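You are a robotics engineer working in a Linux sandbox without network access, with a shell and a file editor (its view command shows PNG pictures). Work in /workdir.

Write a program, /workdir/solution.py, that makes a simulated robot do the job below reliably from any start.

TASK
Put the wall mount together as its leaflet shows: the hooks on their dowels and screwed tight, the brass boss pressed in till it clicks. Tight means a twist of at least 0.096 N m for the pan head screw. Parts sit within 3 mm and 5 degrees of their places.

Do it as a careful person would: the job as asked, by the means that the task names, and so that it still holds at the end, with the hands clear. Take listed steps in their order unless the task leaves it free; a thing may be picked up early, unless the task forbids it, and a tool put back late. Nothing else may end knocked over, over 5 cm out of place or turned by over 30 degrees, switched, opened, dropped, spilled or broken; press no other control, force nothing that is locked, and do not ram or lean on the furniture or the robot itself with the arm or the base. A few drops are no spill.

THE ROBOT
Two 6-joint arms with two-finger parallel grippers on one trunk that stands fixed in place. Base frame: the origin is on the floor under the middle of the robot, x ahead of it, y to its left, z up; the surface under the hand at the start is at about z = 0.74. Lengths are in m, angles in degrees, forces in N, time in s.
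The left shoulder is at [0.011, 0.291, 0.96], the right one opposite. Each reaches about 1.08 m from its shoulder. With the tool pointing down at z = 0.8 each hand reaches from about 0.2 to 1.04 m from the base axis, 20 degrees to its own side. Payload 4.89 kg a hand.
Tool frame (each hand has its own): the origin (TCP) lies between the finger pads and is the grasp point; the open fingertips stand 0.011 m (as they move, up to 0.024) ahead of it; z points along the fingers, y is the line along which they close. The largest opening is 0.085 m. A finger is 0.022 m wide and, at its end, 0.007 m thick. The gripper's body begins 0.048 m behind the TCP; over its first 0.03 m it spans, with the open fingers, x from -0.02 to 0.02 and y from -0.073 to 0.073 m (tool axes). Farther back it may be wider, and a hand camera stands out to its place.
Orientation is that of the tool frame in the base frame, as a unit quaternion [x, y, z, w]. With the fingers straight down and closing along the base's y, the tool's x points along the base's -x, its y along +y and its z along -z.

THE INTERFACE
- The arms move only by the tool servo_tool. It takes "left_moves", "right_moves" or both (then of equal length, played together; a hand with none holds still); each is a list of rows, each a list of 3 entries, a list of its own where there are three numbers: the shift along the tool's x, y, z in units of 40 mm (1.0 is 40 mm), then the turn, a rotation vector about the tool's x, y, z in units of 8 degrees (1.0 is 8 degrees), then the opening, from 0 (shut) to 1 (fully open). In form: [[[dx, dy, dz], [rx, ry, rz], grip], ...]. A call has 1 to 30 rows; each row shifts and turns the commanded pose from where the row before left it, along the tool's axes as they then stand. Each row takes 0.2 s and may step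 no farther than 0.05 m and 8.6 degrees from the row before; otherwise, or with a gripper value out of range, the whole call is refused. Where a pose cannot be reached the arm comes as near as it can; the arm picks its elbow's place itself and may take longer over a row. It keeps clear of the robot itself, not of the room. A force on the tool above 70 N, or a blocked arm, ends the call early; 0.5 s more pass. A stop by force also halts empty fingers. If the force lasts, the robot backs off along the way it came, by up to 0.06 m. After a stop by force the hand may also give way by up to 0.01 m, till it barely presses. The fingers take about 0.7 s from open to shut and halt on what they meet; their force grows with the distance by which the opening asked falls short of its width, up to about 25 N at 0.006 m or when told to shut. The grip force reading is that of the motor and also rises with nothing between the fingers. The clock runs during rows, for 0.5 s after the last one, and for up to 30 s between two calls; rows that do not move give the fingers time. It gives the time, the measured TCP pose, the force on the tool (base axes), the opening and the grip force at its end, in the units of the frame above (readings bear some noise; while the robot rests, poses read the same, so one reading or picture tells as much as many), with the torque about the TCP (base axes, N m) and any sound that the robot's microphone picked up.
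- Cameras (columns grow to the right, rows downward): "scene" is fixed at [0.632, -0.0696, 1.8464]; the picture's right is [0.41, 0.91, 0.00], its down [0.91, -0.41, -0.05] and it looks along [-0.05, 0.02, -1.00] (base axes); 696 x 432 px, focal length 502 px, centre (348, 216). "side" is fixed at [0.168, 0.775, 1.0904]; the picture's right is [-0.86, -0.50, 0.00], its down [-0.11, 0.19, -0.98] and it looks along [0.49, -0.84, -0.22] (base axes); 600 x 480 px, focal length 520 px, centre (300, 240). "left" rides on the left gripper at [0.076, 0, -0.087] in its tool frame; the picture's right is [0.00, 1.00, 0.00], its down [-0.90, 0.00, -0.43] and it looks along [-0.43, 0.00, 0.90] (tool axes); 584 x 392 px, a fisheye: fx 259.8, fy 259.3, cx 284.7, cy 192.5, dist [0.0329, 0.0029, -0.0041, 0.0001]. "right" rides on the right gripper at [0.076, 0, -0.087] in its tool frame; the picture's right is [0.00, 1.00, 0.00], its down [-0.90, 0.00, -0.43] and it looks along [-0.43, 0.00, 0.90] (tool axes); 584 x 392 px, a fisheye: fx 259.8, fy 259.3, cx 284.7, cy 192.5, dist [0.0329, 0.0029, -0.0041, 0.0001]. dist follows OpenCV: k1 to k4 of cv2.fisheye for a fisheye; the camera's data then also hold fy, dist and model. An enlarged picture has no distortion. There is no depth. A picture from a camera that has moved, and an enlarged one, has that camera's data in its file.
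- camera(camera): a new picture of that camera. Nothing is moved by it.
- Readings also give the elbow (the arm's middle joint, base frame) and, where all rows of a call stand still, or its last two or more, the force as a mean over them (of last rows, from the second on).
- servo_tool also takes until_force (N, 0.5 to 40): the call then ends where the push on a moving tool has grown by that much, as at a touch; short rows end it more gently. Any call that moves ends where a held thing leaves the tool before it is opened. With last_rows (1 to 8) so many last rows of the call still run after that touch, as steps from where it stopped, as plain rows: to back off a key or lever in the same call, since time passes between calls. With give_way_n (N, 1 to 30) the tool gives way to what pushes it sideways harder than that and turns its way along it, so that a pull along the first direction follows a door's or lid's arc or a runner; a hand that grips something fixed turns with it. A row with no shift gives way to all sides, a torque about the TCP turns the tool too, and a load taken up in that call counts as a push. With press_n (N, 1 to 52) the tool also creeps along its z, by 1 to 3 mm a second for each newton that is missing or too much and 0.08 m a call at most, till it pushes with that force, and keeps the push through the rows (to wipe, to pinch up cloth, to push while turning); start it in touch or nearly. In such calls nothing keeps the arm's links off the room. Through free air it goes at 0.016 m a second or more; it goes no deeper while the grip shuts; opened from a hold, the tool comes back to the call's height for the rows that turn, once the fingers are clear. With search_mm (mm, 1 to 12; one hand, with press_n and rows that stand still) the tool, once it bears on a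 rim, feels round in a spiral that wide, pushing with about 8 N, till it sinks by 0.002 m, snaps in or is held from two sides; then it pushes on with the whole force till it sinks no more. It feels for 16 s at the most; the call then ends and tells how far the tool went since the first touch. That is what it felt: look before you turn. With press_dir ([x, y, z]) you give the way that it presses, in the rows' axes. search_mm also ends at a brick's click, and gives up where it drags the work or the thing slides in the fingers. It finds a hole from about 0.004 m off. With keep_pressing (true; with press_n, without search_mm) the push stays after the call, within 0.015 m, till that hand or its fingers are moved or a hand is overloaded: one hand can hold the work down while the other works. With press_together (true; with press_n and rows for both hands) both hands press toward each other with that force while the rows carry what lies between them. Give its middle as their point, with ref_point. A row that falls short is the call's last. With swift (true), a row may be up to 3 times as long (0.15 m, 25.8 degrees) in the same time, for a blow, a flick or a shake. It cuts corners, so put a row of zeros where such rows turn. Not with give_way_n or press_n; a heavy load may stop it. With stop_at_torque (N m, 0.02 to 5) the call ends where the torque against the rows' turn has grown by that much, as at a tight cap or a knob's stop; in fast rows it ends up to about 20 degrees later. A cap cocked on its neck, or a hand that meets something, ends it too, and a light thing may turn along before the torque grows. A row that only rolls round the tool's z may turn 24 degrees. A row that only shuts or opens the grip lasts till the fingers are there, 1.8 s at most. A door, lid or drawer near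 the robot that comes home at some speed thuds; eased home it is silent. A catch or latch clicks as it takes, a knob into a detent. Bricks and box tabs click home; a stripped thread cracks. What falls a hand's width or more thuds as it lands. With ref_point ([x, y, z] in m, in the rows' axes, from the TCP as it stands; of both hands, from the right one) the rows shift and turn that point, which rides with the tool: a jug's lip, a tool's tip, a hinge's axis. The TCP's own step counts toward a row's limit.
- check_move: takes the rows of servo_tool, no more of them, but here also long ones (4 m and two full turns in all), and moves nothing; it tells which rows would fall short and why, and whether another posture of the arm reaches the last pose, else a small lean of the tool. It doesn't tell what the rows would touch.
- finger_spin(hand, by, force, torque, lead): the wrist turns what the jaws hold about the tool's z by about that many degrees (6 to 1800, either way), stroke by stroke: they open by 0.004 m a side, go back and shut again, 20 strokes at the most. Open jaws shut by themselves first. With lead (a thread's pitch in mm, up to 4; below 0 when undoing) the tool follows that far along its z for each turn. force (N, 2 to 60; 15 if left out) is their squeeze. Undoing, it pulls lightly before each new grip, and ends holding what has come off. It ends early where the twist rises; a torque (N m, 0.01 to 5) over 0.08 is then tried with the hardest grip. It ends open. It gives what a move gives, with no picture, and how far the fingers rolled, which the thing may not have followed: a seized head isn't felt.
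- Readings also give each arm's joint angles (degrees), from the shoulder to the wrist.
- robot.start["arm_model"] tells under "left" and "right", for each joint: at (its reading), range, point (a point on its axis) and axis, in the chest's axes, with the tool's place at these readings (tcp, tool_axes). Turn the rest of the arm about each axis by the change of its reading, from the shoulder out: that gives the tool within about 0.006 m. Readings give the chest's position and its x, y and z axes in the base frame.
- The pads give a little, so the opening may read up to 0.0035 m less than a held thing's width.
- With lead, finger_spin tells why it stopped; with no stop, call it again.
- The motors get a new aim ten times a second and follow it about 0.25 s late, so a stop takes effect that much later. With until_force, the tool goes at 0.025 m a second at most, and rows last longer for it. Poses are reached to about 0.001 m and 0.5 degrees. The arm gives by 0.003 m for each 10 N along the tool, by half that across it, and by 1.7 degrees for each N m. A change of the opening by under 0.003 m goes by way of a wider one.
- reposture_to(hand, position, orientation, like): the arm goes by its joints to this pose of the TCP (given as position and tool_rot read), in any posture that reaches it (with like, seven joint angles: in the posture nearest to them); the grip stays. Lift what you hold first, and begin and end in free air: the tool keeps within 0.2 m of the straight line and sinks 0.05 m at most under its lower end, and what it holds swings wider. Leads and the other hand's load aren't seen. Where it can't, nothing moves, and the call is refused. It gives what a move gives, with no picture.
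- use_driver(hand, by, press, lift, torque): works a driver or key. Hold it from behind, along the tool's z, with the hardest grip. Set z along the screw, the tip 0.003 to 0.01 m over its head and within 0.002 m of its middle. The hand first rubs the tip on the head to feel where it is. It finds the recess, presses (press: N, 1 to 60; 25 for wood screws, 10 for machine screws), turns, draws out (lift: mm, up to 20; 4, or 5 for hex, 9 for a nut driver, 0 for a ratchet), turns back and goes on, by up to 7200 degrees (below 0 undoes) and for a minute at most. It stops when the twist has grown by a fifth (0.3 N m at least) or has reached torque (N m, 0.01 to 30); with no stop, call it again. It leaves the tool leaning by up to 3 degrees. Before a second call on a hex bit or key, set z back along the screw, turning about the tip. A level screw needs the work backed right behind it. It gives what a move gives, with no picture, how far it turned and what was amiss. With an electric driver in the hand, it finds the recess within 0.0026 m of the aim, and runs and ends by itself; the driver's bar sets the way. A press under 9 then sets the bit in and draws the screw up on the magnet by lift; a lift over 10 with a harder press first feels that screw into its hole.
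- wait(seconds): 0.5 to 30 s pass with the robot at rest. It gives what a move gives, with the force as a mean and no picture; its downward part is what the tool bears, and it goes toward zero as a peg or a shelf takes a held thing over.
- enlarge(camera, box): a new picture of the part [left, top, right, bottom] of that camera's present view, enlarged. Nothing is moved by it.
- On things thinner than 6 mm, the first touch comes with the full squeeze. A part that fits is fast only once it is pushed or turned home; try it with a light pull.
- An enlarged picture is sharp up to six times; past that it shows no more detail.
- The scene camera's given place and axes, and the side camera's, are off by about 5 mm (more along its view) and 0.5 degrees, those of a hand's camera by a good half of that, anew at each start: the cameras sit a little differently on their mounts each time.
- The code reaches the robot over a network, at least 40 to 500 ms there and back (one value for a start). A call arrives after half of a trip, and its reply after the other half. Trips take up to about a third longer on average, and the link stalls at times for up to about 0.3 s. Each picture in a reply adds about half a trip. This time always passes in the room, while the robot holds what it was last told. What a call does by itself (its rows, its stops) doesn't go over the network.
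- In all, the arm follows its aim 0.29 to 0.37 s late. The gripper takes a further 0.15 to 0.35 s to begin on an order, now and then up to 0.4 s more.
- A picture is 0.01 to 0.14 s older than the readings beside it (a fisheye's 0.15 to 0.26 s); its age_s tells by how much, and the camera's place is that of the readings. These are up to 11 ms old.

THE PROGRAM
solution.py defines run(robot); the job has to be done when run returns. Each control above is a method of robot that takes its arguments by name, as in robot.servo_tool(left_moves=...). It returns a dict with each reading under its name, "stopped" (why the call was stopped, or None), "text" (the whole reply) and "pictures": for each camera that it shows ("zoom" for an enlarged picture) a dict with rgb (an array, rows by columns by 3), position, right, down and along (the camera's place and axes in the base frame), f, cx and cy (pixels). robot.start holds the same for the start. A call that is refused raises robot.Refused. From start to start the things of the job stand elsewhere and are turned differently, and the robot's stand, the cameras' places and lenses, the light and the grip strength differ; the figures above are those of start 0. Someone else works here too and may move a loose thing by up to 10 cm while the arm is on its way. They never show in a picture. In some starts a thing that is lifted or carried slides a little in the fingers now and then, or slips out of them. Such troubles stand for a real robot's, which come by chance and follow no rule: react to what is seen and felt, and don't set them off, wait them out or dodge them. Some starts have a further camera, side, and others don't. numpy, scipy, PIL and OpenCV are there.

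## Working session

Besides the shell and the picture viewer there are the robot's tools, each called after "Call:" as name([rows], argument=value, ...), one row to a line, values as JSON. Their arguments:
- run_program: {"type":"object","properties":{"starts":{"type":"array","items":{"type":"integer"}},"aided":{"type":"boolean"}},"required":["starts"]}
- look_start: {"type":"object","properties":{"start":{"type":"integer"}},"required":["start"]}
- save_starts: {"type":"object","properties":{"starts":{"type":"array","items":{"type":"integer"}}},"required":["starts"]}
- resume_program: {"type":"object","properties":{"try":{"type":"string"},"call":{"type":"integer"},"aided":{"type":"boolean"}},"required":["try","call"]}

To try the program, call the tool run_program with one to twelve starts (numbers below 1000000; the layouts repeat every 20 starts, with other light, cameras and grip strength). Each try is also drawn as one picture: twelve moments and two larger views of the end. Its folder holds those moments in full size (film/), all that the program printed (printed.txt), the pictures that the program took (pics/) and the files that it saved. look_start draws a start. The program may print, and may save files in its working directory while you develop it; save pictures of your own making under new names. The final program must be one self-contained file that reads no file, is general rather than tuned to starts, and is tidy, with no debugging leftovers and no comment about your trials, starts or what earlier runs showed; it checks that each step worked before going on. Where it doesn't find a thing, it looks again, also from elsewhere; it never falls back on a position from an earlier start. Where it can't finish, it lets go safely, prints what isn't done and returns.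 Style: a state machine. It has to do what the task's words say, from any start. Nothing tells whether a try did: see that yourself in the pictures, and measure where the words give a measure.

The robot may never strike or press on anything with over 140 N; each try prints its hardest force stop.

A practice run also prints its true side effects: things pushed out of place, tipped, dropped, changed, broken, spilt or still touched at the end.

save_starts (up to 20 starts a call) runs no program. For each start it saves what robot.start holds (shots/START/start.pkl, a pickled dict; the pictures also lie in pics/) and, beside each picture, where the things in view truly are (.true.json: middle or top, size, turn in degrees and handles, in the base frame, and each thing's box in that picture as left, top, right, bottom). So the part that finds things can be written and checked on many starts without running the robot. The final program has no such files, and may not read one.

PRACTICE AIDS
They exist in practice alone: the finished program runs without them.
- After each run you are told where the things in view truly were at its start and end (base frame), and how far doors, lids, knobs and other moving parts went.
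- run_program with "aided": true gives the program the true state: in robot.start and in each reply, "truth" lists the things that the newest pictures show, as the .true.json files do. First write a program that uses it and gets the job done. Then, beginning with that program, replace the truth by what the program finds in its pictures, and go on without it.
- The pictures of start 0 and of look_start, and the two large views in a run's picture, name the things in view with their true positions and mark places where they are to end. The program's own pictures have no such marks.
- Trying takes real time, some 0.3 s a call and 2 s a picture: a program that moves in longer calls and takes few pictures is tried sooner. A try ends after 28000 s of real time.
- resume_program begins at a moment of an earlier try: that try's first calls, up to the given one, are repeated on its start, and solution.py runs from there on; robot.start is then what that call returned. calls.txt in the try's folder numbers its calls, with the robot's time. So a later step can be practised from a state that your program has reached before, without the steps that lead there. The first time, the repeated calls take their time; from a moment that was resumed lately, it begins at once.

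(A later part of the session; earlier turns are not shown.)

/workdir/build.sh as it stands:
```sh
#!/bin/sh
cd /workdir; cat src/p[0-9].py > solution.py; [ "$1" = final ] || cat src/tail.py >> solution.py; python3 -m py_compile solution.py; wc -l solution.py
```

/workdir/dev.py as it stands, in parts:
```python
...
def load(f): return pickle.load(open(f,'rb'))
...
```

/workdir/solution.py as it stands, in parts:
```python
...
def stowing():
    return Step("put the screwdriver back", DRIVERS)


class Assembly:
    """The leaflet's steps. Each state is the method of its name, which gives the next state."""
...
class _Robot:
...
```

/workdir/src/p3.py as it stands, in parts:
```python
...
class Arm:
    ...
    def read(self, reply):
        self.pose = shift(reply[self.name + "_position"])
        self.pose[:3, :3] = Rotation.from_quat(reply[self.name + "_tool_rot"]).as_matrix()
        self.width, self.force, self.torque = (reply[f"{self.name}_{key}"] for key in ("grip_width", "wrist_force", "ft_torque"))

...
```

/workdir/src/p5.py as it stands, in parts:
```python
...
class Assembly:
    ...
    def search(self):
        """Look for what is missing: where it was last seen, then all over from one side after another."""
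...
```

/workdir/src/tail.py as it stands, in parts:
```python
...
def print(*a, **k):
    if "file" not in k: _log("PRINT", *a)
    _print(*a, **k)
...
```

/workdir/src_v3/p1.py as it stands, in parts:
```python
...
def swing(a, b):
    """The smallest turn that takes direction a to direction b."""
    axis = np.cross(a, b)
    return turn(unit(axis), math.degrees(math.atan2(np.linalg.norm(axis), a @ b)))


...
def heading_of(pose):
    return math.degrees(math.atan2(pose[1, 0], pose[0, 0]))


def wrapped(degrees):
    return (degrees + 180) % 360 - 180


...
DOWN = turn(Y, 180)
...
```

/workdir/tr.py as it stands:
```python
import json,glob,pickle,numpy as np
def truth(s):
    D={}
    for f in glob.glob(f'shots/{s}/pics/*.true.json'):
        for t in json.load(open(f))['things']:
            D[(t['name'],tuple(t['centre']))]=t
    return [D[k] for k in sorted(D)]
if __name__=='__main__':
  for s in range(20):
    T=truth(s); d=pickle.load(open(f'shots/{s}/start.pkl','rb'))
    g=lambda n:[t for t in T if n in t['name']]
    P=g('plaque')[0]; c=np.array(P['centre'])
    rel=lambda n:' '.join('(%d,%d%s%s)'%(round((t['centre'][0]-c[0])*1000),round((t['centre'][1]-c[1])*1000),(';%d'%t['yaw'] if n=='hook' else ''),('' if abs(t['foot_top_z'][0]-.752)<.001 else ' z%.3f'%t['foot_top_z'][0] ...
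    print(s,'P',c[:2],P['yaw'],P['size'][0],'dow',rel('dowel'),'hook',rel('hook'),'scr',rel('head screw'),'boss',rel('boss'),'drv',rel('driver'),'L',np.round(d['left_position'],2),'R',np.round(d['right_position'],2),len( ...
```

Call:
run_program(starts=[40,41,42,43,44,45,47,48,49,51,52,53])

```text
start 40: the program ran to its end; ended at 892 s after 336 calls; force stops 0; side effects: none; picture: runs/018_start40/film.png
truly, at the start (base frame, m): beech dowel middle [0.58, -0.092, 0.767], turned 28.0 degrees; pine hook middle [0.654, 0.241, 0.788], turned -91.0 degrees; beech dowel middle [0.775, 0.162, 0.767], turned -18.0 degrees; pine hook middle [0.832, 0.3, 0.788], turned -7.0 degrees; pan head screw middle [0.53, -0.368, 0.766], turned 156.0 degrees; pan head screw middle [0.591, -0.401, 0.766], turned 75.0 degrees; brass boss middle [0.684, -0.385, 0.762], turned -14.0 degrees; amber screwdriver middle [0.778, -0.379, 0.837], turned -90.0 degrees; pointed oiled plaque middle [0.713, -0.05, 0.761], turned -90.0 degrees; wall mount project board middle [0.788, -0.05, 0.771], turned -90.0 degrees
truly, at the end (base frame, m): beech dowel middle [0.717, -0.123, 0.771], turned 33.0 degrees; pine hook middle [0.701, -0.122, 0.807], turned -91.0 degrees; beech dowel middle [0.719, 0.021, 0.771], turned -12.0 degrees; pine hook middle [0.704, 0.022, 0.807], turned -91.0 degrees; pan head screw middle [0.674, 0.022, 0.773], turned 139.0 degrees; pan head screw middle [0.672, -0.122, 0.773], turned 57.0 degrees; brass boss middle [0.701, -0.051, 0.773], turned 48.0 degrees; amber screwdriver middle [0.78, -0.381, 0.837], turned -82.0 degrees
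Setback while about to press in the boss: the boss is not where it was
time 891.4 pics 85

start 41: the program ran to its end; ended at 1035 s after 347 calls; force stops 0; side effects: none; picture: runs/018_start41/film.png
truly, at the start (base frame, m): beech dowel middle [0.543, 0.192, 0.767], turned 67.0 degrees; pine hook middle [0.537, 0.043, 0.788], turned -55.0 degrees; beech dowel middle [0.822, 0.121, 0.767], turned 145.0 degrees; pine hook middle [0.72, 0.184, 0.788], turned -115.0 degrees; pan head screw middle [0.598, -0.113, 0.766], turned 126.0 degrees; pan head screw middle [0.785, -0.313, 0.766], turned 17.0 degrees; brass boss middle [0.53, -0.2, 0.762], turned 9.0 degrees; amber screwdriver middle [0.778, -0.429, 0.837], turned -90.0 degrees; pointed oiled plaque middle [0.713, -0.1, 0.761], turned -90.0 degrees; wall mount project board middle [0.788, -0.1, 0.771], turned -90.0 degrees; wall mount leaflet middle [0.95, -0.1, 0.885], turned -90.0 degrees
truly, at the end (base frame, m): beech dowel middle [0.717, -0.173, 0.771], turned 56.0 degrees; pine hook middle [0.702, -0.173, 0.807], turned -92.0 degrees; beech dowel middle [0.717, -0.029, 0.771], turned 150.0 degrees; pine hook middle [0.702, -0.029, 0.807], turned -90.0 degrees; pan head screw middle [0.672, -0.029, 0.773], turned 117.0 degrees; pan head screw middle [0.673, -0.173, 0.773], turned 4.0 degrees; brass boss middle [0.7, -0.101, 0.773], turned -51.0 degrees; amber screwdriver middle [0.776, -0.429, 0.837], turned -74.0 degrees
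Setback while about to tighten the right screw: the screw is not yet down and tight
Setback while about to tighten the right screw: the screwdriver has slid too far in the fingers
Setback while about to tighten the right screw: the screwdriver has to be taken anew from its stand
Setback while about to press in the boss: no grasp takes the boss to its place
time 1035.0 pics 92

start 42: the program ran to its end; ended at 786 s after 277 calls; force stops 0; side effects: none; picture: runs/018_start42/film.png
truly, at the start (base frame, m): beech dowel middle [0.599, 0.119, 0.767], turned 111.0 degrees; pine hook middle [0.649, 0.126, 0.788], turned -150.0 degrees; beech dowel middle [0.654, 0.328, 0.767], turned 33.0 degrees; pine hook middle [0.811, 0.364, 0.788], turned 8.0 degrees; pan head screw middle [0.627, -0.323, 0.766], turned 149.0 degrees; pan head screw middle [0.672, -0.088, 0.766], turned -86.0 degrees; brass boss middle [0.742, -0.364, 0.762], turned 146.0 degrees; amber screwdriver middle [0.828, -0.379, 0.837], turned -90.0 degrees; pointed oiled plaque middle [0.763, -0.05, 0.761], turned -90.0 degrees; wall mount project board middle [0.838, -0.05, 0.771], turned -90.0 degrees; wall mount leaflet middle [1.0, -0.05, 0.885], turned -90.0 degrees
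truly, at the end (base frame, m): beech dowel middle [0.767, 0.023, 0.771], turned 104.0 degrees; pine hook middle [0.751, -0.121, 0.807], turned -90.0 degrees; beech dowel middle [0.766, -0.121, 0.771], turned 34.0 degrees; pine hook middle [0.751, 0.023, 0.807], turned -90.0 degrees; pan head screw middle [0.722, 0.023, 0.773], turned 132.0 degrees; pan head screw middle [0.722, -0.121, 0.773], turned -102.0 degrees; brass boss middle [0.75, -0.049, 0.773], turned 87.0 degrees
time 786.4 pics 81

start 43: the program ran to its end; ended at 1030 s after 368 calls; force stops 0; side effects: none; picture: runs/018_start43/film.png
truly, at the start (base frame, m): beech dowel middle [0.502, 0.19, 0.767], turned -24.0 degrees; pine hook middle [0.725, 0.282, 0.788], turned -88.0 degrees; beech dowel middle [0.786, 0.287, 0.767], turned -94.0 degrees; pine hook middle [0.527, 0.419, 0.788], turned 59.0 degrees; pan head screw middle [0.612, -0.263, 0.766], turned -6.0 degrees; pan head screw middle [0.695, -0.217, 0.766], turned -61.0 degrees; brass boss middle [0.549, -0.118, 0.762], turned -126.0 degrees; amber screwdriver middle [0.728, -0.279, 0.837], turned -90.0 degrees; pointed oiled plaque middle [0.663, 0.05, 0.761], turned -90.0 degrees; wall mount project board middle [0.738, 0.05, 0.771], turned -90.0 degrees; wall mount leaflet middle [0.9, 0.05, 0.885], turned -90.0 degrees
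truly, at the end (base frame, m): beech dowel middle [0.667, -0.025, 0.771], turned -10.0 degrees; pine hook middle [0.651, -0.025, 0.807], turned -90.0 degrees; beech dowel middle [0.667, 0.119, 0.771], turned 81.0 degrees; pine hook middle [0.651, 0.119, 0.807], turned -91.0 degrees; pan head screw middle [0.622, 0.12, 0.773], turned -22.0 degrees; pan head screw middle [0.622, -0.024, 0.773], turned -64.0 degrees; brass boss middle [0.65, 0.047, 0.773], turned -175.0 degrees; amber screwdriver middle [0.727, -0.281, 0.837], turned -97.0 degrees
Setback while about to tighten the right screw: the screwdriver has slid too far in the fingers
Setback while about to tighten the right screw: the screwdriver has to be taken anew from its stand
Setback while about to tighten the right screw: the screw is not yet down and tight
Setback while about to tighten the right screw: the screwdriver has slid too far in the fingers
Setback while about to tighten the right screw: the screwdriver has to be taken anew from its stand
Setback while about to press in the boss: the right hand did not get through: stopped in row 8 (right hand): the held thing left the tool; the commanded pose is now the measured one
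Setback while about to press in the boss: the right hand did not get through: stopped in row 4 (right hand): the held thing left the tool; the commanded pose is now the measured one
Setback while about to press in the boss: the boss is not where it was
time 1030.3 pics 110

start 44: the program ran to its end; ended at 814 s after 301 calls; force stops 0; side effects: none; picture: runs/018_start44/film.png
truly, at the start (base frame, m): beech dowel middle [0.368, 0.151, 0.767], turned 59.0 degrees; pine hook middle [0.36, 0.248, 0.788], turned -106.0 degrees; beech dowel middle [0.397, 0.349, 0.767], turned -92.0 degrees; pine hook middle [0.581, 0.227, 0.788], turned 30.0 degrees; pan head screw middle [0.512, -0.335, 0.766], turned -60.0 degrees; pan head screw middle [0.32, -0.102, 0.766], turned -56.0 degrees; brass boss middle [0.359, -0.019, 0.762], turned 89.0 degrees; amber screwdriver middle [0.528, -0.379, 0.837], turned -90.0 degrees; wall mount leaflet middle [0.7, -0.05, 0.885], turned -90.0 degrees; wall mount project board middle [0.538, -0.05, 0.771], turned -90.0 degrees; pointed oiled plaque middle [0.463, -0.05, 0.761], turned -90.0 degrees
truly, at the end (base frame, m): beech dowel middle [0.468, 0.022, 0.771], turned 58.0 degrees; pine hook middle [0.451, -0.122, 0.807], turned -90.0 degrees; beech dowel middle [0.467, -0.122, 0.771], turned -97.0 degrees; pine hook middle [0.453, 0.022, 0.807], turned -91.0 degrees; pan head screw middle [0.422, -0.122, 0.773], turned -17.0 degrees; pan head screw middle [0.424, 0.022, 0.773], turned -70.0 degrees; brass boss middle [0.451, -0.05, 0.773], turned 30.0 degrees; amber screwdriver middle [0.527, -0.379, 0.837], turned -78.0 degrees; folded blue t-shirt middle [0.549, 0.587, 0.771], turned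 -89.0 degrees; folded blue t-shirt middle [0.547, 0.579, 0.75], turned -91.0 degrees
time 814.1 pics 78

start 45: the program ran to its end; ended at 923 s after 328 calls; force stops 0; side effects: none; picture: runs/018_start45/film.png
truly, at the start (base frame, m): beech dowel middle [0.672, 0.153, 0.767], turned -81.0 degrees; pine hook middle [0.86, 0.175, 0.788], turned 83.0 degrees; beech dowel middle [0.722, 0.336, 0.755], turned 46.0 degrees; pine hook middle [0.605, 0.124, 0.788], turned 25.0 degrees; pan head screw middle [0.688, -0.408, 0.766], turned 81.0 degrees; pan head screw middle [0.539, -0.121, 0.766], turned -112.0 degrees; brass boss middle [0.562, -0.463, 0.762], turned 139.0 degrees; amber screwdriver middle [0.778, -0.429, 0.837], turned -90.0 degrees; pointed oiled plaque middle [0.713, -0.1, 0.761], turned -90.0 degrees; wall mount project board middle [0.788, -0.1, 0.771], turned -90.0 degrees; wall mount leaflet middle [0.95, -0.1, 0.885], turned -90.0 degrees
truly, at the end (base frame, m): beech dowel middle [0.719, -0.029, 0.771], turned -80.0 degrees; pine hook middle [0.704, -0.029, 0.807], turned -91.0 degrees; beech dowel middle [0.717, -0.173, 0.771], turned 51.0 degrees; pine hook middle [0.701, -0.173, 0.807], turned -90.0 degrees; pan head screw middle [0.672, -0.172, 0.773], turned 111.0 degrees; pan head screw middle [0.674, -0.028, 0.773], turned -131.0 degrees; brass boss middle [0.701, -0.101, 0.773], turned 78.0 degrees; amber screwdriver middle [0.778, -0.431, 0.837], turned -98.0 degrees
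Setback while about to put on the left hook: the left hand did not get through: stopped in row 10 (left hand): the held thing left the tool; the commanded pose is now the measured one
Setback while about to put in the right screw: the screw has left the fingers
Setback while about to put in the right screw: the screw is not to be seen in its place
Setback while about to put in the right screw: the screw is not to be made out between the fingers
time 923.3 pics 96

start 47: the program ran to its end; ended at 923 s after 316 calls; force stops 0; side effects: none; picture: runs/018_start47/film.png
truly, at the start (base frame, m): beech dowel middle [0.816, 0.285, 0.767], turned 81.0 degrees; pine hook middle [0.792, 0.141, 0.788], turned -115.0 degrees; beech dowel middle [0.612, 0.288, 0.767], turned 33.0 degrees; pine hook middle [0.593, 0.149, 0.788], turned -12.0 degrees; pan head screw middle [0.594, -0.168, 0.766], turned 102.0 degrees; pan head screw middle [0.606, -0.488, 0.766], turned -40.0 degrees; brass boss middle [0.802, -0.337, 0.762], turned 33.0 degrees; amber screwdriver middle [0.778, -0.429, 0.837], turned -90.0 degrees; pointed oiled plaque middle [0.713, -0.1, 0.761], turned -90.0 degrees; wall mount project board middle [0.788, -0.1, 0.771], turned -90.0 degrees; wall mount leaflet middle [0.95, -0.1, 0.885], turned -90.0 degrees
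truly, at the end (base frame, m): beech dowel middle [0.716, -0.028, 0.771], turned 80.0 degrees; pine hook middle [0.701, -0.028, 0.807], turned -89.0 degrees; beech dowel middle [0.716, -0.172, 0.771], turned 34.0 degrees; pine hook middle [0.7, -0.172, 0.807], turned -90.0 degrees; pan head screw middle [0.672, -0.172, 0.773], turned -134.0 degrees; pan head screw middle [0.672, -0.028, 0.773], turned -70.0 degrees; brass boss middle [0.7, -0.1, 0.773], turned -55.0 degrees; amber screwdriver middle [0.779, -0.43, 0.837], turned -82.0 degrees
Setback while about to tighten the right screw: the screw is not yet down and tight
time 922.7 pics 82

start 48: the program ran to its end; ended at 828 s after 288 calls; force stops 0; side effects: none; picture: runs/018_start48/film.png
truly, at the start (base frame, m): beech dowel middle [0.624, 0.064, 0.767], turned -36.0 degrees; pine hook middle [0.582, -0.073, 0.788], turned -166.0 degrees; beech dowel middle [0.648, 0.319, 0.767], turned -144.0 degrees; pine hook middle [0.892, 0.267, 0.788], turned -1.0 degrees; pan head screw middle [0.823, -0.278, 0.766], turned 122.0 degrees; pan head screw middle [0.64, -0.364, 0.766], turned 168.0 degrees; brass boss middle [0.708, -0.364, 0.762], turned 59.0 degrees; amber screwdriver middle [0.828, -0.381, 0.837], turned -90.0 degrees; pointed oiled plaque middle [0.763, -0.05, 0.761], turned -90.0 degrees; wall mount project board middle [0.838, -0.05, 0.771], turned -90.0 degrees
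truly, at the end (base frame, m): beech dowel middle [0.768, 0.021, 0.771], turned -36.0 degrees; pine hook middle [0.751, -0.123, 0.807], turned -91.0 degrees; beech dowel middle [0.767, -0.123, 0.771], turned -145.0 degrees; pine hook middle [0.753, 0.021, 0.807], turned -90.0 degrees; pan head screw middle [0.722, -0.123, 0.773], turned 104.0 degrees; pan head screw middle [0.724, 0.021, 0.773], turned 154.0 degrees; brass boss middle [0.751, -0.051, 0.773], turned 0.0 degrees
time 827.5 pics 78

start 49: the program ran to its end; ended at 1102 s after 383 calls; force stops 0; side effects: none; picture: runs/018_start49/film.png
truly, at the start (base frame, m): beech dowel middle [0.594, 0.07, 0.767], turned -56.0 degrees; pine hook middle [0.876, 0.189, 0.788], turned 169.0 degrees; beech dowel middle [0.641, 0.168, 0.767], turned 151.0 degrees; pine hook middle [0.877, 0.269, 0.788], turned 110.0 degrees; pan head screw middle [0.675, -0.117, 0.766], turned -62.0 degrees; pan head screw middle [0.705, -0.354, 0.766], turned 14.0 degrees; brass boss middle [0.644, -0.176, 0.762], turned -42.0 degrees; amber screwdriver middle [0.828, -0.429, 0.837], turned -90.0 degrees; pointed oiled plaque middle [0.763, -0.1, 0.761], turned -90.0 degrees; wall mount project board middle [0.838, -0.1, 0.771], turned -90.0 degrees
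truly, at the end (base frame, m): beech dowel middle [0.767, -0.17, 0.771], turned -57.0 degrees; pine hook middle [0.751, -0.171, 0.807], turned -90.0 degrees; beech dowel middle [0.768, -0.027, 0.771], turned 146.0 degrees; pine hook middle [0.752, -0.026, 0.807], turned -92.0 degrees; pan head screw middle [0.722, -0.17, 0.773], turned -79.0 degrees; pan head screw middle [0.723, -0.026, 0.773], turned -44.0 degrees; brass boss middle [0.75, -0.098, 0.773], turned -102.0 degrees
Setback while about to tighten the left screw: the screw is not yet down and tight
Setback while about to tighten the left screw: the screw is not yet down and tight
time 1101.9 pics 86

start 51: the program ran to its end; ended at 840 s after 293 calls; force stops 0; side effects: none; picture: runs/018_start51/film.png
truly, at the start (base frame, m): beech dowel middle [0.776, 0.164, 0.767], turned 160.0 degrees; pine hook middle [0.87, 0.188, 0.788], turned 79.0 degrees; beech dowel middle [0.602, 0.209, 0.767], turned -102.0 degrees; pine hook middle [0.623, 0.039, 0.788], turned 3.0 degrees; pan head screw middle [0.756, -0.426, 0.766], turned -83.0 degrees; pan head screw middle [0.72, -0.45, 0.766], turned -103.0 degrees; brass boss middle [0.628, -0.371, 0.762], turned 130.0 degrees; amber screwdriver middle [0.828, -0.429, 0.837], turned -90.0 degrees
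truly, at the end (base frame, m): beech dowel middle [0.768, -0.029, 0.771], turned 161.0 degrees; pine hook middle [0.753, -0.029, 0.807], turned -90.0 degrees; beech dowel middle [0.767, -0.173, 0.771], turned -102.0 degrees; pine hook middle [0.752, -0.173, 0.807], turned -91.0 degrees; pan head screw middle [0.722, -0.173, 0.773], turned -97.0 degrees; pan head screw middle [0.723, -0.029, 0.773], turned -122.0 degrees; brass boss middle [0.751, -0.101, 0.773], turned -170.0 degrees
time 840.0 pics 78

start 52: the program ran to its end; ended at 830 s after 301 calls; force stops 0; side effects: none; picture: runs/018_start52/film.png
truly, at the start (base frame, m): beech dowel middle [0.739, 0.328, 0.767], turned -126.0 degrees; pine hook middle [0.735, 0.188, 0.788], turned -89.0 degrees; beech dowel middle [0.567, 0.18, 0.767], turned -147.0 degrees; pine hook middle [0.535, 0.23, 0.788], turned -85.0 degrees; pan head screw middle [0.531, -0.294, 0.766], turned 45.0 degrees; pan head screw middle [0.567, -0.457, 0.766], turned 111.0 degrees; brass boss middle [0.553, -0.123, 0.762], turned 97.0 degrees; pointed oiled plaque middle [0.663, -0.05, 0.761], turned -90.0 degrees; amber screwdriver middle [0.728, -0.379, 0.837], turned -90.0 degrees; wall mount project board middle [0.738, -0.05, 0.771], turned -90.0 degrees; wall mount leaflet middle [0.9, -0.05, 0.885], turned -90.0 degrees; folded blue t-shirt middle [0.749, 0.587, 0.771], turned -89.0 degrees; folded blue t-shirt middle [0.747, 0.579, 0.75], turned -91.0 degrees
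truly, at the end (base frame, m): beech dowel middle [0.667, -0.123, 0.771], turned -124.0 degrees; pine hook middle [0.651, 0.02, 0.807], turned -90.0 degrees; beech dowel middle [0.666, 0.021, 0.771], turned -101.0 degrees; pine hook middle [0.652, -0.123, 0.807], turned -89.0 degrees; pan head screw middle [0.622, 0.021, 0.773], turned 33.0 degrees; pan head screw middle [0.622, -0.123, 0.773], turned 70.0 degrees; brass boss middle [0.65, -0.051, 0.773], turned 157.0 degrees; amber screwdriver middle [0.726, -0.382, 0.837], turned -74.0 degrees
time 830.2 pics 78

start 53: the program ran to its end; ended at 822 s after 293 calls; force stops 0; side effects: none; picture: runs/018_start53/film.png
truly, at the start (base frame, m): beech dowel middle [0.631, 0.13, 0.767], turned -88.0 degrees; pine hook middle [0.901, 0.233, 0.788], turned 68.0 degrees; beech dowel middle [0.691, 0.233, 0.767], turned -144.0 degrees; pine hook middle [0.617, 0.001, 0.788], turned -177.0 degrees; pan head screw middle [0.672, -0.058, 0.766], turned -1.0 degrees; pan head screw middle [0.827, -0.262, 0.766], turned -156.0 degrees; brass boss middle [0.804, -0.31, 0.762], turned -56.0 degrees; amber screwdriver middle [0.828, -0.379, 0.837], turned -90.0 degrees; pointed oiled plaque middle [0.763, -0.05, 0.761], turned -90.0 degrees
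truly, at the end (base frame, m): beech dowel middle [0.767, -0.124, 0.771], turned -90.0 degrees; pine hook middle [0.754, 0.02, 0.807], turned -91.0 degrees; beech dowel middle [0.769, 0.02, 0.771], turned -142.0 degrees; pine hook middle [0.751, -0.124, 0.807], turned -91.0 degrees; pan head screw middle [0.724, 0.021, 0.773], turned -22.0 degrees; pan head screw middle [0.722, -0.123, 0.773], turned -177.0 degrees; brass boss middle [0.751, -0.052, 0.773], turned 34.0 degrees
time 822.0 pics 81
```

```bash
cd /workdir; python3 sm.py 018 | grep -E "=====|\[\[|DRI|back" | cut -c1-560
```

```text
===== runs/018_start40
 372 left screw: APP PIC AIM(0.58 d1 r1) DRI h1.0 683 865 460!twist has  TRY WIT h0.6
 571 right screw: AIM(0.58 d4 r2) DRI h0.8 738 917 563!twist has  TRY WIT h1.6
 761 screwdriver back: AIM(0.53 d2 r1) INS. REL CHE
 791 the boss: APP [[the boss is not where it was]] REC SEA APP PIC AIM?(0.79 d1 r1) INS.. REL CHE PRE <snap> CHE FIN END 891.4
===== runs/018_start41
 330 left screw: APP PIC AIM(0.59 d1 r1) DRI h0.3 818 877 302!twist has  TRY WIT h0.6
 531 right screw: AIM(0.58 d7 r3) DRI h0.4 451 542 352 155!bit has le WIT h0.4 [[the screw is not yet down and tight]] REC AIM(0.61 d14 r7) [[the screwdriver has slid too far in the fingers]] REC [[the screwdriver has to be taken anew from its stand]] REC
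 780 screwdriver back: AIM(0.57 d0 r1) INS. REL CHE
 810 right screw: APP PIC AIM(0.62 d2 r1) DRI h0.6 289!twist has  TRY WIT h1.4
 913 screwdriver back: AIM(0.61 d1 r0) INS. REL CHE [[no grasp takes the boss to its place]]
===== runs/018_start42
 291 left screw: APP PIC AIM(0.58 d2 r1) DRI h0.6 680 792 478!twist has  TRY WIT h1.2
 493 right screw: AIM(0.59 d2 r1) DRI h0.7 471 880 432!twist has  TRY WIT h0.2
 683 screwdriver back: AIM(0.48 d4 r1) INS. REL CHE
===== runs/018_start43
 280 left screw: APP PIC AIM(0.59 d2 r1) DRI h1.1 614 846 437!twist has  TRY WIT h0.9
 490 right screw: AIM(0.61 d9 r4) [[the screwdriver has slid too far in the fingers]] REC [[the screwdriver has to be taken anew from its stand]] REC
 496 screwdriver back: AIM(0.58 d0 r1) INS. REL CHE
 527 right screw: APP PIC AIM(0.57 d3 r1) DRI h1.0 604 718!bit has le WIT h0.7 [[the screw is not yet down and tight]] REC AIM(0.55 d12 r6) [[the screwdriver has slid too far in the fingers]] REC [[the screwdriver has to be taken anew from its stand]] REC
 689 screwdriver back: AIM(0.58 d1 r0) INS. REL CHE
 719 right screw: APP PIC AIM(0.58 d2 r1) DRI h0.7 529!twist has  TRY WIT h1.3
 840 screwdriver back: AIM(0.58 d4 r2) INS. REL CHE
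 867 the boss: APP PIC AIM [[the right hand did not get through: stopped in row 8 (right hand): the held thing left the tool; the commanded pose is now the measured one]] REC SEA APP PIC [[the right hand did not get through: stopped in row 4 (right hand): the held thing left the tool; the commanded pose is now the measured one]] REC SEA APP [[the boss is not where it was]] REC APP PIC AIM(0.76 d1 r1) INS. REL CHE PRE <snap> CHE FIN END 1030.3
===== runs/018_start44
 298 left screw: APP PIC AIM(0.58 d1 r0) DRI h0.6 662 916 435!twist has  TRY WIT h1.0
 521 right screw: AIM(0.62 d2 r1) DRI h0.7 700 909 271!twist has  TRY WIT h0.7
 713 screwdriver back: AIM(0.53 d5 r2) INS. REL CHE
===== runs/018_start45
 177 left hook: APP PIC AIM [[the left hand did not get through: stopped in row 10 (left hand): the held thing left the tool; the commanded pose is now the measured one]] REC SEA APP PIC AIM(0.55 d1 r1) INS. REL CHE
 294 right screw: APP PIC AIM [[the screw has left the fingers]] REC <thud> CHE [[the screw is not to be seen in its place]] REC SEA APP PIC SET. SEA APP PIC AIM(0.23 d4 r6+) [[the screw is not to be made out between the fingers]] REC AIM(0.34 d3 r1+) INS. REL CHE
 434 left screw: APP PIC AIM(0.61 d17 r1) DRI h0.9 734 942 275!twist has  TRY WIT h0.7
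 632 right screw: AIM(0.62 d1 r0) DRI h0.6 795 854 333!twist has  TRY WIT h0.3
 813 screwdriver back: AIM(0.51 d3 r1) INS. REL CHE
===== runs/018_start47
 310 left screw: APP PIC AIM(0.58 d2 r1) DRI h0.8 585 911 346!twist has  TRY WIT h0.7
 506 right screw: AIM(0.61 d3 r1) DRI h0.4 472!urns freel WIT h0.1 [[the screw is not yet down and tight]] REC AIM(0.60 d1 r0) DRI h0.6 765 925 368!twist has  TRY WIT h-0.0
 808 screwdriver back: AIM(0.55 d5 r2) INS. REL CHE
===== runs/018_start48
 319 left screw: APP PIC AIM(0.59 d2 r1) DRI h0.4 701 762 478!twist has  TRY WIT h1.1
 522 right screw: AIM(0.61 d3 r1) DRI h0.2 793 790 405!twist has  TRY WIT h1.1
 730 screwdriver back: AIM(0.56 d3 r1) INS. REL CHE
===== runs/018_start49
 389 left screw: APP PIC AIM(0.57 d1 r1) DRI h0.5 210 204!bit has le WIT h-0.0 [[the screw is not yet down and tight]] REC AIM(0.54 d4 r2) DRI h1.2 181 473!urns freel WIT h0.6 [[the screw is not yet down and tight]] REC AIM(0.59 d5 r3) DRI h0.5 612 735!twist has  TRY WIT h0.9
 797 right screw: AIM(0.59 d6 r2) DRI h0.7 689 856 370!twist has  TRY WIT h0.2
 986 screwdriver back: AIM(0.51 d4 r2) INS. REL CHE
===== runs/018_start51
 326 left screw: APP PIC AIM(0.62 d1 r0) DRI h1.0 693 665 358!twist has  TRY WIT h0.5
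 543 right screw: AIM(0.63 d12 r1) DRI h1.0 473 666 409!twist has  TRY WIT h0.3
 738 screwdriver back: AIM(0.51 d8 r1) INS. REL CHE
===== runs/018_start52
 308 left screw: APP PIC AIM(0.53 d1 r0) DRI h0.2 651 780 488!twist has  TRY WIT h0.2
 526 right screw: AIM(0.59 d5 r2) DRI h0.8 843 755 283!twist has  TRY WIT h0.7
 717 screwdriver back: AIM(0.56 d2 r0) INS. REL CHE
===== runs/018_start53
 297 left screw: APP PIC AIM(0.59 d2 r1) DRI h1.2 593 826 558!twist has  TRY WIT h0.9
 519 right screw: AIM(0.61 d5 r2) DRI h0.7 453 845 401!twist has  TRY WIT h-0.3
 723 screwdriver back: AIM(0.51 d9 r1) INS. REL CHE
```

```bash
cd /workdir && cat > t22.py <<'E'
from dev import *
import re
for d in sorted(glob.glob('runs/01[678]_start*')):
    run=d[5:]; L=open(d+'/log.txt').read().split('\n'); out=[]
    for i,l in enumerate(L):
        if '== APPROACH tighten' in l:
            for k in L[i:i+40]:
                m=re.search(r'pic (\d+) (left|right)',k)
                if m:
                    pic,a=load('runs/%s/v/%03d.pkl'%(run,int(m[1]))); t=a[1][m[2]=='right'][0]; out.append(round(heading_of(t@DOWN))); break
    y=re.findall(r"'screwdriver', \[[^\]]*\], (-?\d+)",'\n'.join(L))
    print(run,out,y[-1:] )
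E
python3 t22.py; awk '/== NEXT_STEP put the screwdriver back/{f++} f>=2' runs/018_start41/log.txt | grep -E "==|PRINT|parts|fit .*BOSS|grasp" | cut -c1-260 | tail -32; grep "^.......parts" runs/018_start41/log.txt | head -1
```

```text
016_start22 [0] ['-86']
016_start23 [0] ['-79']
016_start24 [0, 0] ['-85']
016_start25 [0] ['-86']
016_start26 [] ['-90']
016_start27 [0] ['-99']
016_start28 [0] ['-72']
016_start29 [0] ['-77']
016_start31 [0] ['-80']
016_start32 [0] ['-97']
017_start26 [0] ['-81']
017_start30 [0] ['-80']
017_start33 [0] ['-81']
017_start34 [0] ['-98']
017_start35 [0] ['-76']
017_start36 [0] ['-98']
017_start37 [0, 0] ['-98']
017_start38 [0] ['-86']
017_start39 [0] ['-97']
018_start40 [0] ['1']
018_start41 [0, -15] ['2']
018_start42 [1] ['0']
018_start43 [0, 0, -74] ['1']
018_start44 [0] ['0']
018_start45 [0] ['0']
018_start47 [0] ['0']
018_start48 [0] ['0']
018_start49 [0] ['0']
018_start51 [-1] ['0']
018_start52 [0] ['0']
018_start53 [0] ['0']
 950.7 == NEXT_STEP put the screwdriver back
 950.7 PRINT Setback while about to press in the boss: no grasp takes the boss to its place
 950.7 == RECOVER press in the boss
 950.7 == NEXT_STEP press in the boss
 950.7 == SEARCH press in the boss
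 959.8       fit refit BOSS [83] 0.68 seen 1.00 at [-175.67  -98.96  -16.19] d [-0.35  0.87  0.  ] dr [0.   0.   1.71]
 959.8       fit refit BOSS [83] 0.41 seen 1.00 at [-188.98 -101.91  -28.19] d [ 3.25 -0.15  0.  ] dr [-0.   -0.    0.77]
 959.8       fit refit BOSS [83] 0.34 seen 1.00 at [-185.1   -88.64  -16.19] d [-0.18 -3.34  0.  ] dr [ 0.    0.   -0.21]
 959.8       fit refit BOSS [84] 0.78 seen 1.00 at [-182.71  -99.55  -19.15] d [-1.43 -0.42  0.  ] dr [0. 0. 0.]
 959.8       fit refit BOSS [84] 0.32 seen 1.00 at [-184.16 -107.83  -16.19] d [ 1.1  -0.16  0.  ] dr [0.  0.  3.9]
 959.8       fit refit BOSS [84] 0.49 seen 1.00 at [-175.87  -99.58  -16.19] d [-0.21 -0.44  0.  ] dr [ 0.   -0.   -0.59]
 959.8       fit refit BOSS [84] 0.49 seen 1.00 at [-176.17  -97.53  -16.19] d [-0.16 -0.32  0.  ] dr [-0.   0.  -2.8]
 959.8       fit refit BOSS [84] 0.29 seen 1.00 at [-187.44  -92.33  -16.19] d [-0.35 -1.06  0.  ] dr [0.   0.   0.74]
 959.8       fit refit BOSS [84] 0.37 seen 1.00 at [-181.32  -99.49    0.45] d [-0.03 -0.35  0.  ] dr [0.   0.   0.27]
 959.8 parts [('dowel', [5.0, -71.0, -0.0], 1), ('dowel', [5.0, 73.0, -0.0], 1), ('hook', [-11.0, -72.0, 36.0], 0), ('hook', [-11.0, 73.0, 36.0], 0), ('screw', [-40.0, 73.0, 2.0], 0), ('screw', [-41.0, -72.0, 2.0], 0), ('screwdriver', [63.0, -328.0, 66.0], 2),
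 959.8 == NEXT_STEP press in the boss
 959.8 == APPROACH press in the boss
 980.3       fit refit BOSS [85] 0.57 seen 1.00 at [-182.73  -99.55  -19.15] d [-0.01  0.01  0.  ] dr [0. 0. 0.]
 980.3       fit refit BOSS [86] 0.82 seen 1.00 at [-183.06  -99.5   -19.15] d [-0.35  0.05  0.  ] dr [0. 0. 0.]
 980.3 grasp right cost 21 lean 0 spin 300 short 2 [-183.06  -99.5    -9.35]
 980.3 == PICK press in the boss
 993.2 == AIM press in the boss
1001.2       fit fit_held BOSS [87, 88] 0.66 seen 0.81 at [ -3.67 -14.26  15.73] d [ 0.02  0.84 -0.42] dr [-0.25 -0.37  0.11]
1001.2 == INSERT press in the boss
1008.7 == RELEASE press in the boss
1012.0 == CHECK press in the boss
1012.0       fit fit_seated BOSS [89, 90] 0.67 seen 1.00 at [-13.2    0.11  -7.35] d [-0.28 -0.74  1.1 ] dr [-0.18 -0.11 -0.  ]
1012.0 == PRESS press in the boss
1026.1 == CHECK press in the boss
1026.1       fit fit_seated BOSS [91, 92] 0.70 seen 1.00 at [-13.07   0.17  -8.37] d [-0.15 -0.68  0.08] dr [-0.38  0.27  0.  ]
1026.1 == NEXT_STEP press in the boss
1026.1 == FINISH press in the boss
  62.0 parts [('screwdriver', [66.0, -329.0, 66.0], 0), ('hook', [7.0, 284.0, 17.0], 0), ('dowel', [-170.0, 292.0, -4.0], 0), ('dowel', [109.0, 222.0, -4.0], 0), ('hook', [-177.0, 143.0, 17.0], 0), ('screw', [-115.0, -13.0, -5.0], 0), ('screw', [71.0, -212.0, -5.0], 0), ('boss', [-183.0, -99.0, -21.0], 0)]
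```

```bash
cd /workdir && cat > t23.py <<'E'
from dev import *
import re
for d in sorted(glob.glob('runs/01[67]_start*')):
    run=d[5:]; L=open(d+'/log.txt').read().split('\n'); out=[]; st=''; n=None
    for l in L:
        m=re.search(r'== (\w+) (.*)',l)
        if m: st=m[1]+' '+m[2]
        m=re.search(r'pic (\d+) (left|right)',l)
        if m: n=int(m[1])
        m=re.search(r"truth.*'screwdriver', \[[^\]]*\], (-?[\d.]+), (\d+)",l)
        if m and ('tighten' in st or 'back' in st) and st.split()[0] in('AIM','CHECK') and n:
            pic,a=load('runs/%s/v/%03d.pkl'%(run,n)); t=a[1][1][0]
            out.append('%s %.0f'%(st[0],wrapped(float(m[1])+90-heading_of(swing(t[:3,2],-Z)@t@DOWN)*(st[0]=='A'))))
    print(run,out)
E
python3 t23.py; python3 - <<'E'
from tr import *
print([t for t in truth(0) if 'driver' in t['name']])
E
```

```text
016_start22 ['A 0', 'A 4', 'A 4', 'C 4']
016_start23 ['A -0', 'A 6', 'A 10', 'C 11']
016_start24 ['A -6', 'A -2', 'A -5', 'A -5', 'C -4', 'A -4', 'A 4', 'C 5']
016_start25 ['A -0', 'A 2', 'A 3', 'C 4']
016_start26 []
016_start27 ['A -0', 'A -9', 'A -8', 'C -9']
016_start28 ['A 0', 'A 11', 'A 19', 'C 18']
016_start29 ['A -0', 'A 7', 'A 12', 'C 13']
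016_start31 ['A 0', 'A 11', 'A 10', 'A 10', 'C 10']
016_start32 ['A 0', 'A -8', 'A -7', 'C -7']
017_start26 ['A 0', 'A 10', 'A 11', 'C 9']
017_start30 ['A -0', 'A 9', 'A 11', 'C 10']
017_start33 ['A 0', 'A 5', 'A 8', 'C 9']
017_start34 ['A -0', 'A -7', 'A -9', 'C -8']
017_start35 ['A 0', 'A 7', 'A 14', 'C 14']
017_start36 ['A -5', 'A -8', 'A -8', 'C -8']
017_start37 ['A -9', 'A -9', 'C -9', 'A -9', 'A -8', 'A -8', 'C -8']
017_start38 ['A -0', 'A 2', 'A 4', 'C 4']
017_start39 ['A -5', 'A -6', 'A -7', 'C -7']
[{'name': 'amber screwdriver', 'centre': [0.778, -0.379, 0.837], 'size': [0.028, 0.028, 0.17], 'yaw': -90.0, 'tilt': 1, 'foot_top_z': [0.752, 0.922], 'box': [-5, 222, 55, 290]}]
```

```bash
cd /workdir && ./build.sh && cat >> solution.py <<'E'
def run(robot):
    _S["drops"] = []
    A = Assembly(_Robot(robot)); A.steps = [stowing()]; A.step = A.steps[0]
    t = A.target
    A.target = lambda step: (replace(t(step)[0], spins=[50]), t(step)[1])
    A.run()
E
```

```text
2001 solution.py
```

Call:
run_program(starts=[4], aided=true)

```text
start 4: the program ran to its end; ended at 107 s after 55 calls; force stops 0; side effects: none; picture: runs/019_start4/film.png
truly, at the start (base frame, m): beech dowel middle [0.368, 0.151, 0.767], turned 59.0 degrees; pine hook middle [0.36, 0.248, 0.788], turned -106.0 degrees; beech dowel middle [0.397, 0.349, 0.767], turned -92.0 degrees; pine hook middle [0.581, 0.227, 0.788], turned 30.0 degrees; pan head screw middle [0.512, -0.335, 0.766], turned -60.0 degrees; pan head screw middle [0.32, -0.102, 0.766], turned -56.0 degrees; brass boss middle [0.359, -0.019, 0.762], turned 89.0 degrees; amber screwdriver middle [0.528, -0.379, 0.837], turned -90.0 degrees; wall mount leaflet middle [0.7, -0.05, 0.885],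 turned -90.0 degrees; pointed oiled plaque middle [0.463, -0.05, 0.761], turned -90.0 degrees; wall mount project board middle [0.538, -0.05, 0.771], turned -90.0 degrees; folded blue t-shirt middle [0.549, 0.587, 0.771], turned -89.0 degrees; folded blue t-shirt middle [0.547, 0.579, 0.75], turned -91.0 degrees
truly, at the end (base frame, m): beech dowel middle [0.368, 0.151, 0.767], turned 59.0 degrees; pine hook middle [0.36, 0.248, 0.788], turned -106.0 degrees; beech dowel middle [0.397, 0.349, 0.767], turned -92.0 degrees; pine hook middle [0.581, 0.227, 0.788], turned 30.0 degrees; pan head screw middle [0.512, -0.335, 0.766], turned -60.0 degrees; pan head screw middle [0.32, -0.102, 0.766], turned -56.0 degrees; brass boss middle [0.359, -0.019, 0.762], turned 89.0 degrees; amber screwdriver middle [0.527, -0.38, 0.837], turned -40.0 degrees; folded blue t-shirt middle [0.549, 0.587, 0.771], turned -89.0 degrees; folded blue t-shirt middle [0.547, 0.579, 0.75], turned -91.0 degrees
```

```bash
cd /workdir && ./build.sh final && (python3 -m pyflakes solution.py 2>&1 | head); python3 - <<'E'
import ast,re,collections
s=open('solution.py').read(); t=ast.parse(s)
names=[]
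for n in ast.walk(t):
    if isinstance(n,(ast.FunctionDef,ast.ClassDef)): names.append(n.name)
    if isinstance(n,ast.Name) and isinstance(n.ctx,ast.Store): names.append(n.id)
    if isinstance(n,ast.Attribute) and isinstance(n.ctx,ast.Store): names.append(n.attr)
    if isinstance(n,ast.arg): names.append(n.arg)
    if isinstance(n,ast.alias): names.append((n.asname or n.name))
print('once:',[n for n in set(names) if len(re.findall(r'\b%s\b'%re.escape(n),s))<2 and n.upper() not in s])
print('long:',[(i+1,len(l)) for i,l in enumerate(s.split('\n')) if len(l)>120])
print([l.strip() for l in s.split('\n') if re.search(r'open\(|pickle|truth|debug|TODO|trial|sleep',l)])
print([l.strip() for l in s.split('\n') if 'print(' in l])
E
grep -n "#" solution.py | grep -v "# -----" | cut -c1-150
```

```text
1878 solution.py
python3.13: No module named pyflakes
once: ['wrapped']
long: [(605, 121), (732, 129), (770, 121), (917, 122), (971, 126), (1281, 124), (1286, 122), (1637, 127), (1645, 124), (1667, 121), (1739, 122), (1764, 123), (1783, 121)]
[]
['print(f"A viewpoint is passed over: {trouble}")', 'print(f"Setback while about to {self.step.words}: {trouble}")', 'print("The boss is pressed home, but no click was heard.")', 'print(f"The {arm.name} hand stays where it is: {trouble}")', 'print(f"Not done: {words}")']
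221:# Each part's origin is the middle of the end that goes into its hole; z is up.
230:# The hook's origin is its dowel hole; its x runs from the foot to the nose.
239:# The plaque's origin is the middle of its top face; its x runs from the screw holes to the dowel holes.
251:# The project board and what is fixed to it, in the plaque's frame.
592:    hold: np.ndarray    # the point between the pads
593:    width: float        # across the pads
594:    bite: float         # how far the fingertips reach past that point
595:    standing: list      # its poses on a level support
597:    redness: tuple      # its colour against the board's
598:    grain: float        # the step of the search for it
615:# A fallen hook is taken across its waist, its foot, its height or its sides: point, line of closing, width, bite.
687:GIVE = 0.3 * MM     # along the tool, for each newton
869:    least: float        # it may be let go once it is in this far
870:    lean: float = 62    # the most that the hand may lean there
878:    held: np.ndarray    # the part's pose in the tool frame
879:    point: np.ndarray   # the point of the part between the pads
881:    overlap: float      # how far the hand must rise for the fingertips to clear the part
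883:    spin: float = 0.0   # how the part is turned about its axis at the seat
884:    short: float = 0.0  # how far above home the fingers must let go
1219:                # What all holes of a view have in common is mostly the arm's play, and counts for less.
1384:    side: int = None    # which of the two holes or screws
1385:    part: Part = None   # what was fitted, once the step is done
1395:DRIVING_TWIST, TIGHT = 0.2, 0.16    # N m; the task asks for 0.096 at least
1417:        self.sightings = {}             # of the plaque's holes, by arm
1418:        self.clues = []                 # where to look first for a missing part; None once it has been looked for
1420:        self.misses = 0                 # how often in a row the held part or its place was not made out
```

```bash
cd /workdir && awk 'length>120{print FILENAME": "$0}' src/p[1-5].py
```

```text
src/p3.py:              all_round([resting(HOOK, turn(X, 90)), resting(HOOK, turn(X, -90))], 36), (-0.25, 0.3), 5 * MM, round=False)
src/p3.py:         self.width, self.force, self.torque = (reply[f"{self.name}_{key}"] for key in ("grip_width", "wrist_force", "ft_torque"))
src/p3.py:         return [shift(p[:3]) @ turn((p[3], p[4], 0), 1) @ turn(Z, p[5]) @ DOWN for p in np.linspace(a, b, count + 1)[1:]]
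src/p3.py:     """Tool poses that have the part between the pads, with the point held, the width across it and how askew they are."""
src/p3.py:             options += [Grasp(arm, part, inverse(tool) @ part.pose, point, width, overlap, awkwardness(arm, tool) + 2 * askew)
src/p4.py:         fits = sorted((found for found in fits if found.seen > 0.45 and found.score > 0.22), key=lambda found: -found.score)
src/p4.py:                 found = identify(close, workplace, kind, part.middle) if fallen else refit(close, workplace, part, 2 * MM)
src/p5.py:         hands.move(arm, arm.between(arm.aim, back, 8 * MM, 8) + arm.between(back, raised(back, grasp.hover - 0.014), 0.012, 8))
src/p5.py:             rests += [rest_at(spot, part, arm.pose @ grasp.held) for spot in workplace.free_spots(part, place_of(arm.pose))]
src/p5.py:             eye, things = place_of(tool @ CAMERA), self.workplace.things() + [(grasp.part.kind.shape, tool @ grasp.held)]
src/p5.py:         views = self.hands.look_twice(self.grasp.arm, carry(home, shape.middle) + 4 * MM * Z, 2.6 * shape.radius + 8 * MM)
src/p5.py:         tool = min(tools, key=lambda tool: np.linalg.norm(turn_vector(inverse(arm.aim) @ tool)) + 5 * tilt_of(tool @ DOWN))
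src/p5.py:             stopped = hands.call("use_driver", hand=arm.name, by=7200, press=10, lift=4, torque=DRIVING_TWIST)["stopped"]
```

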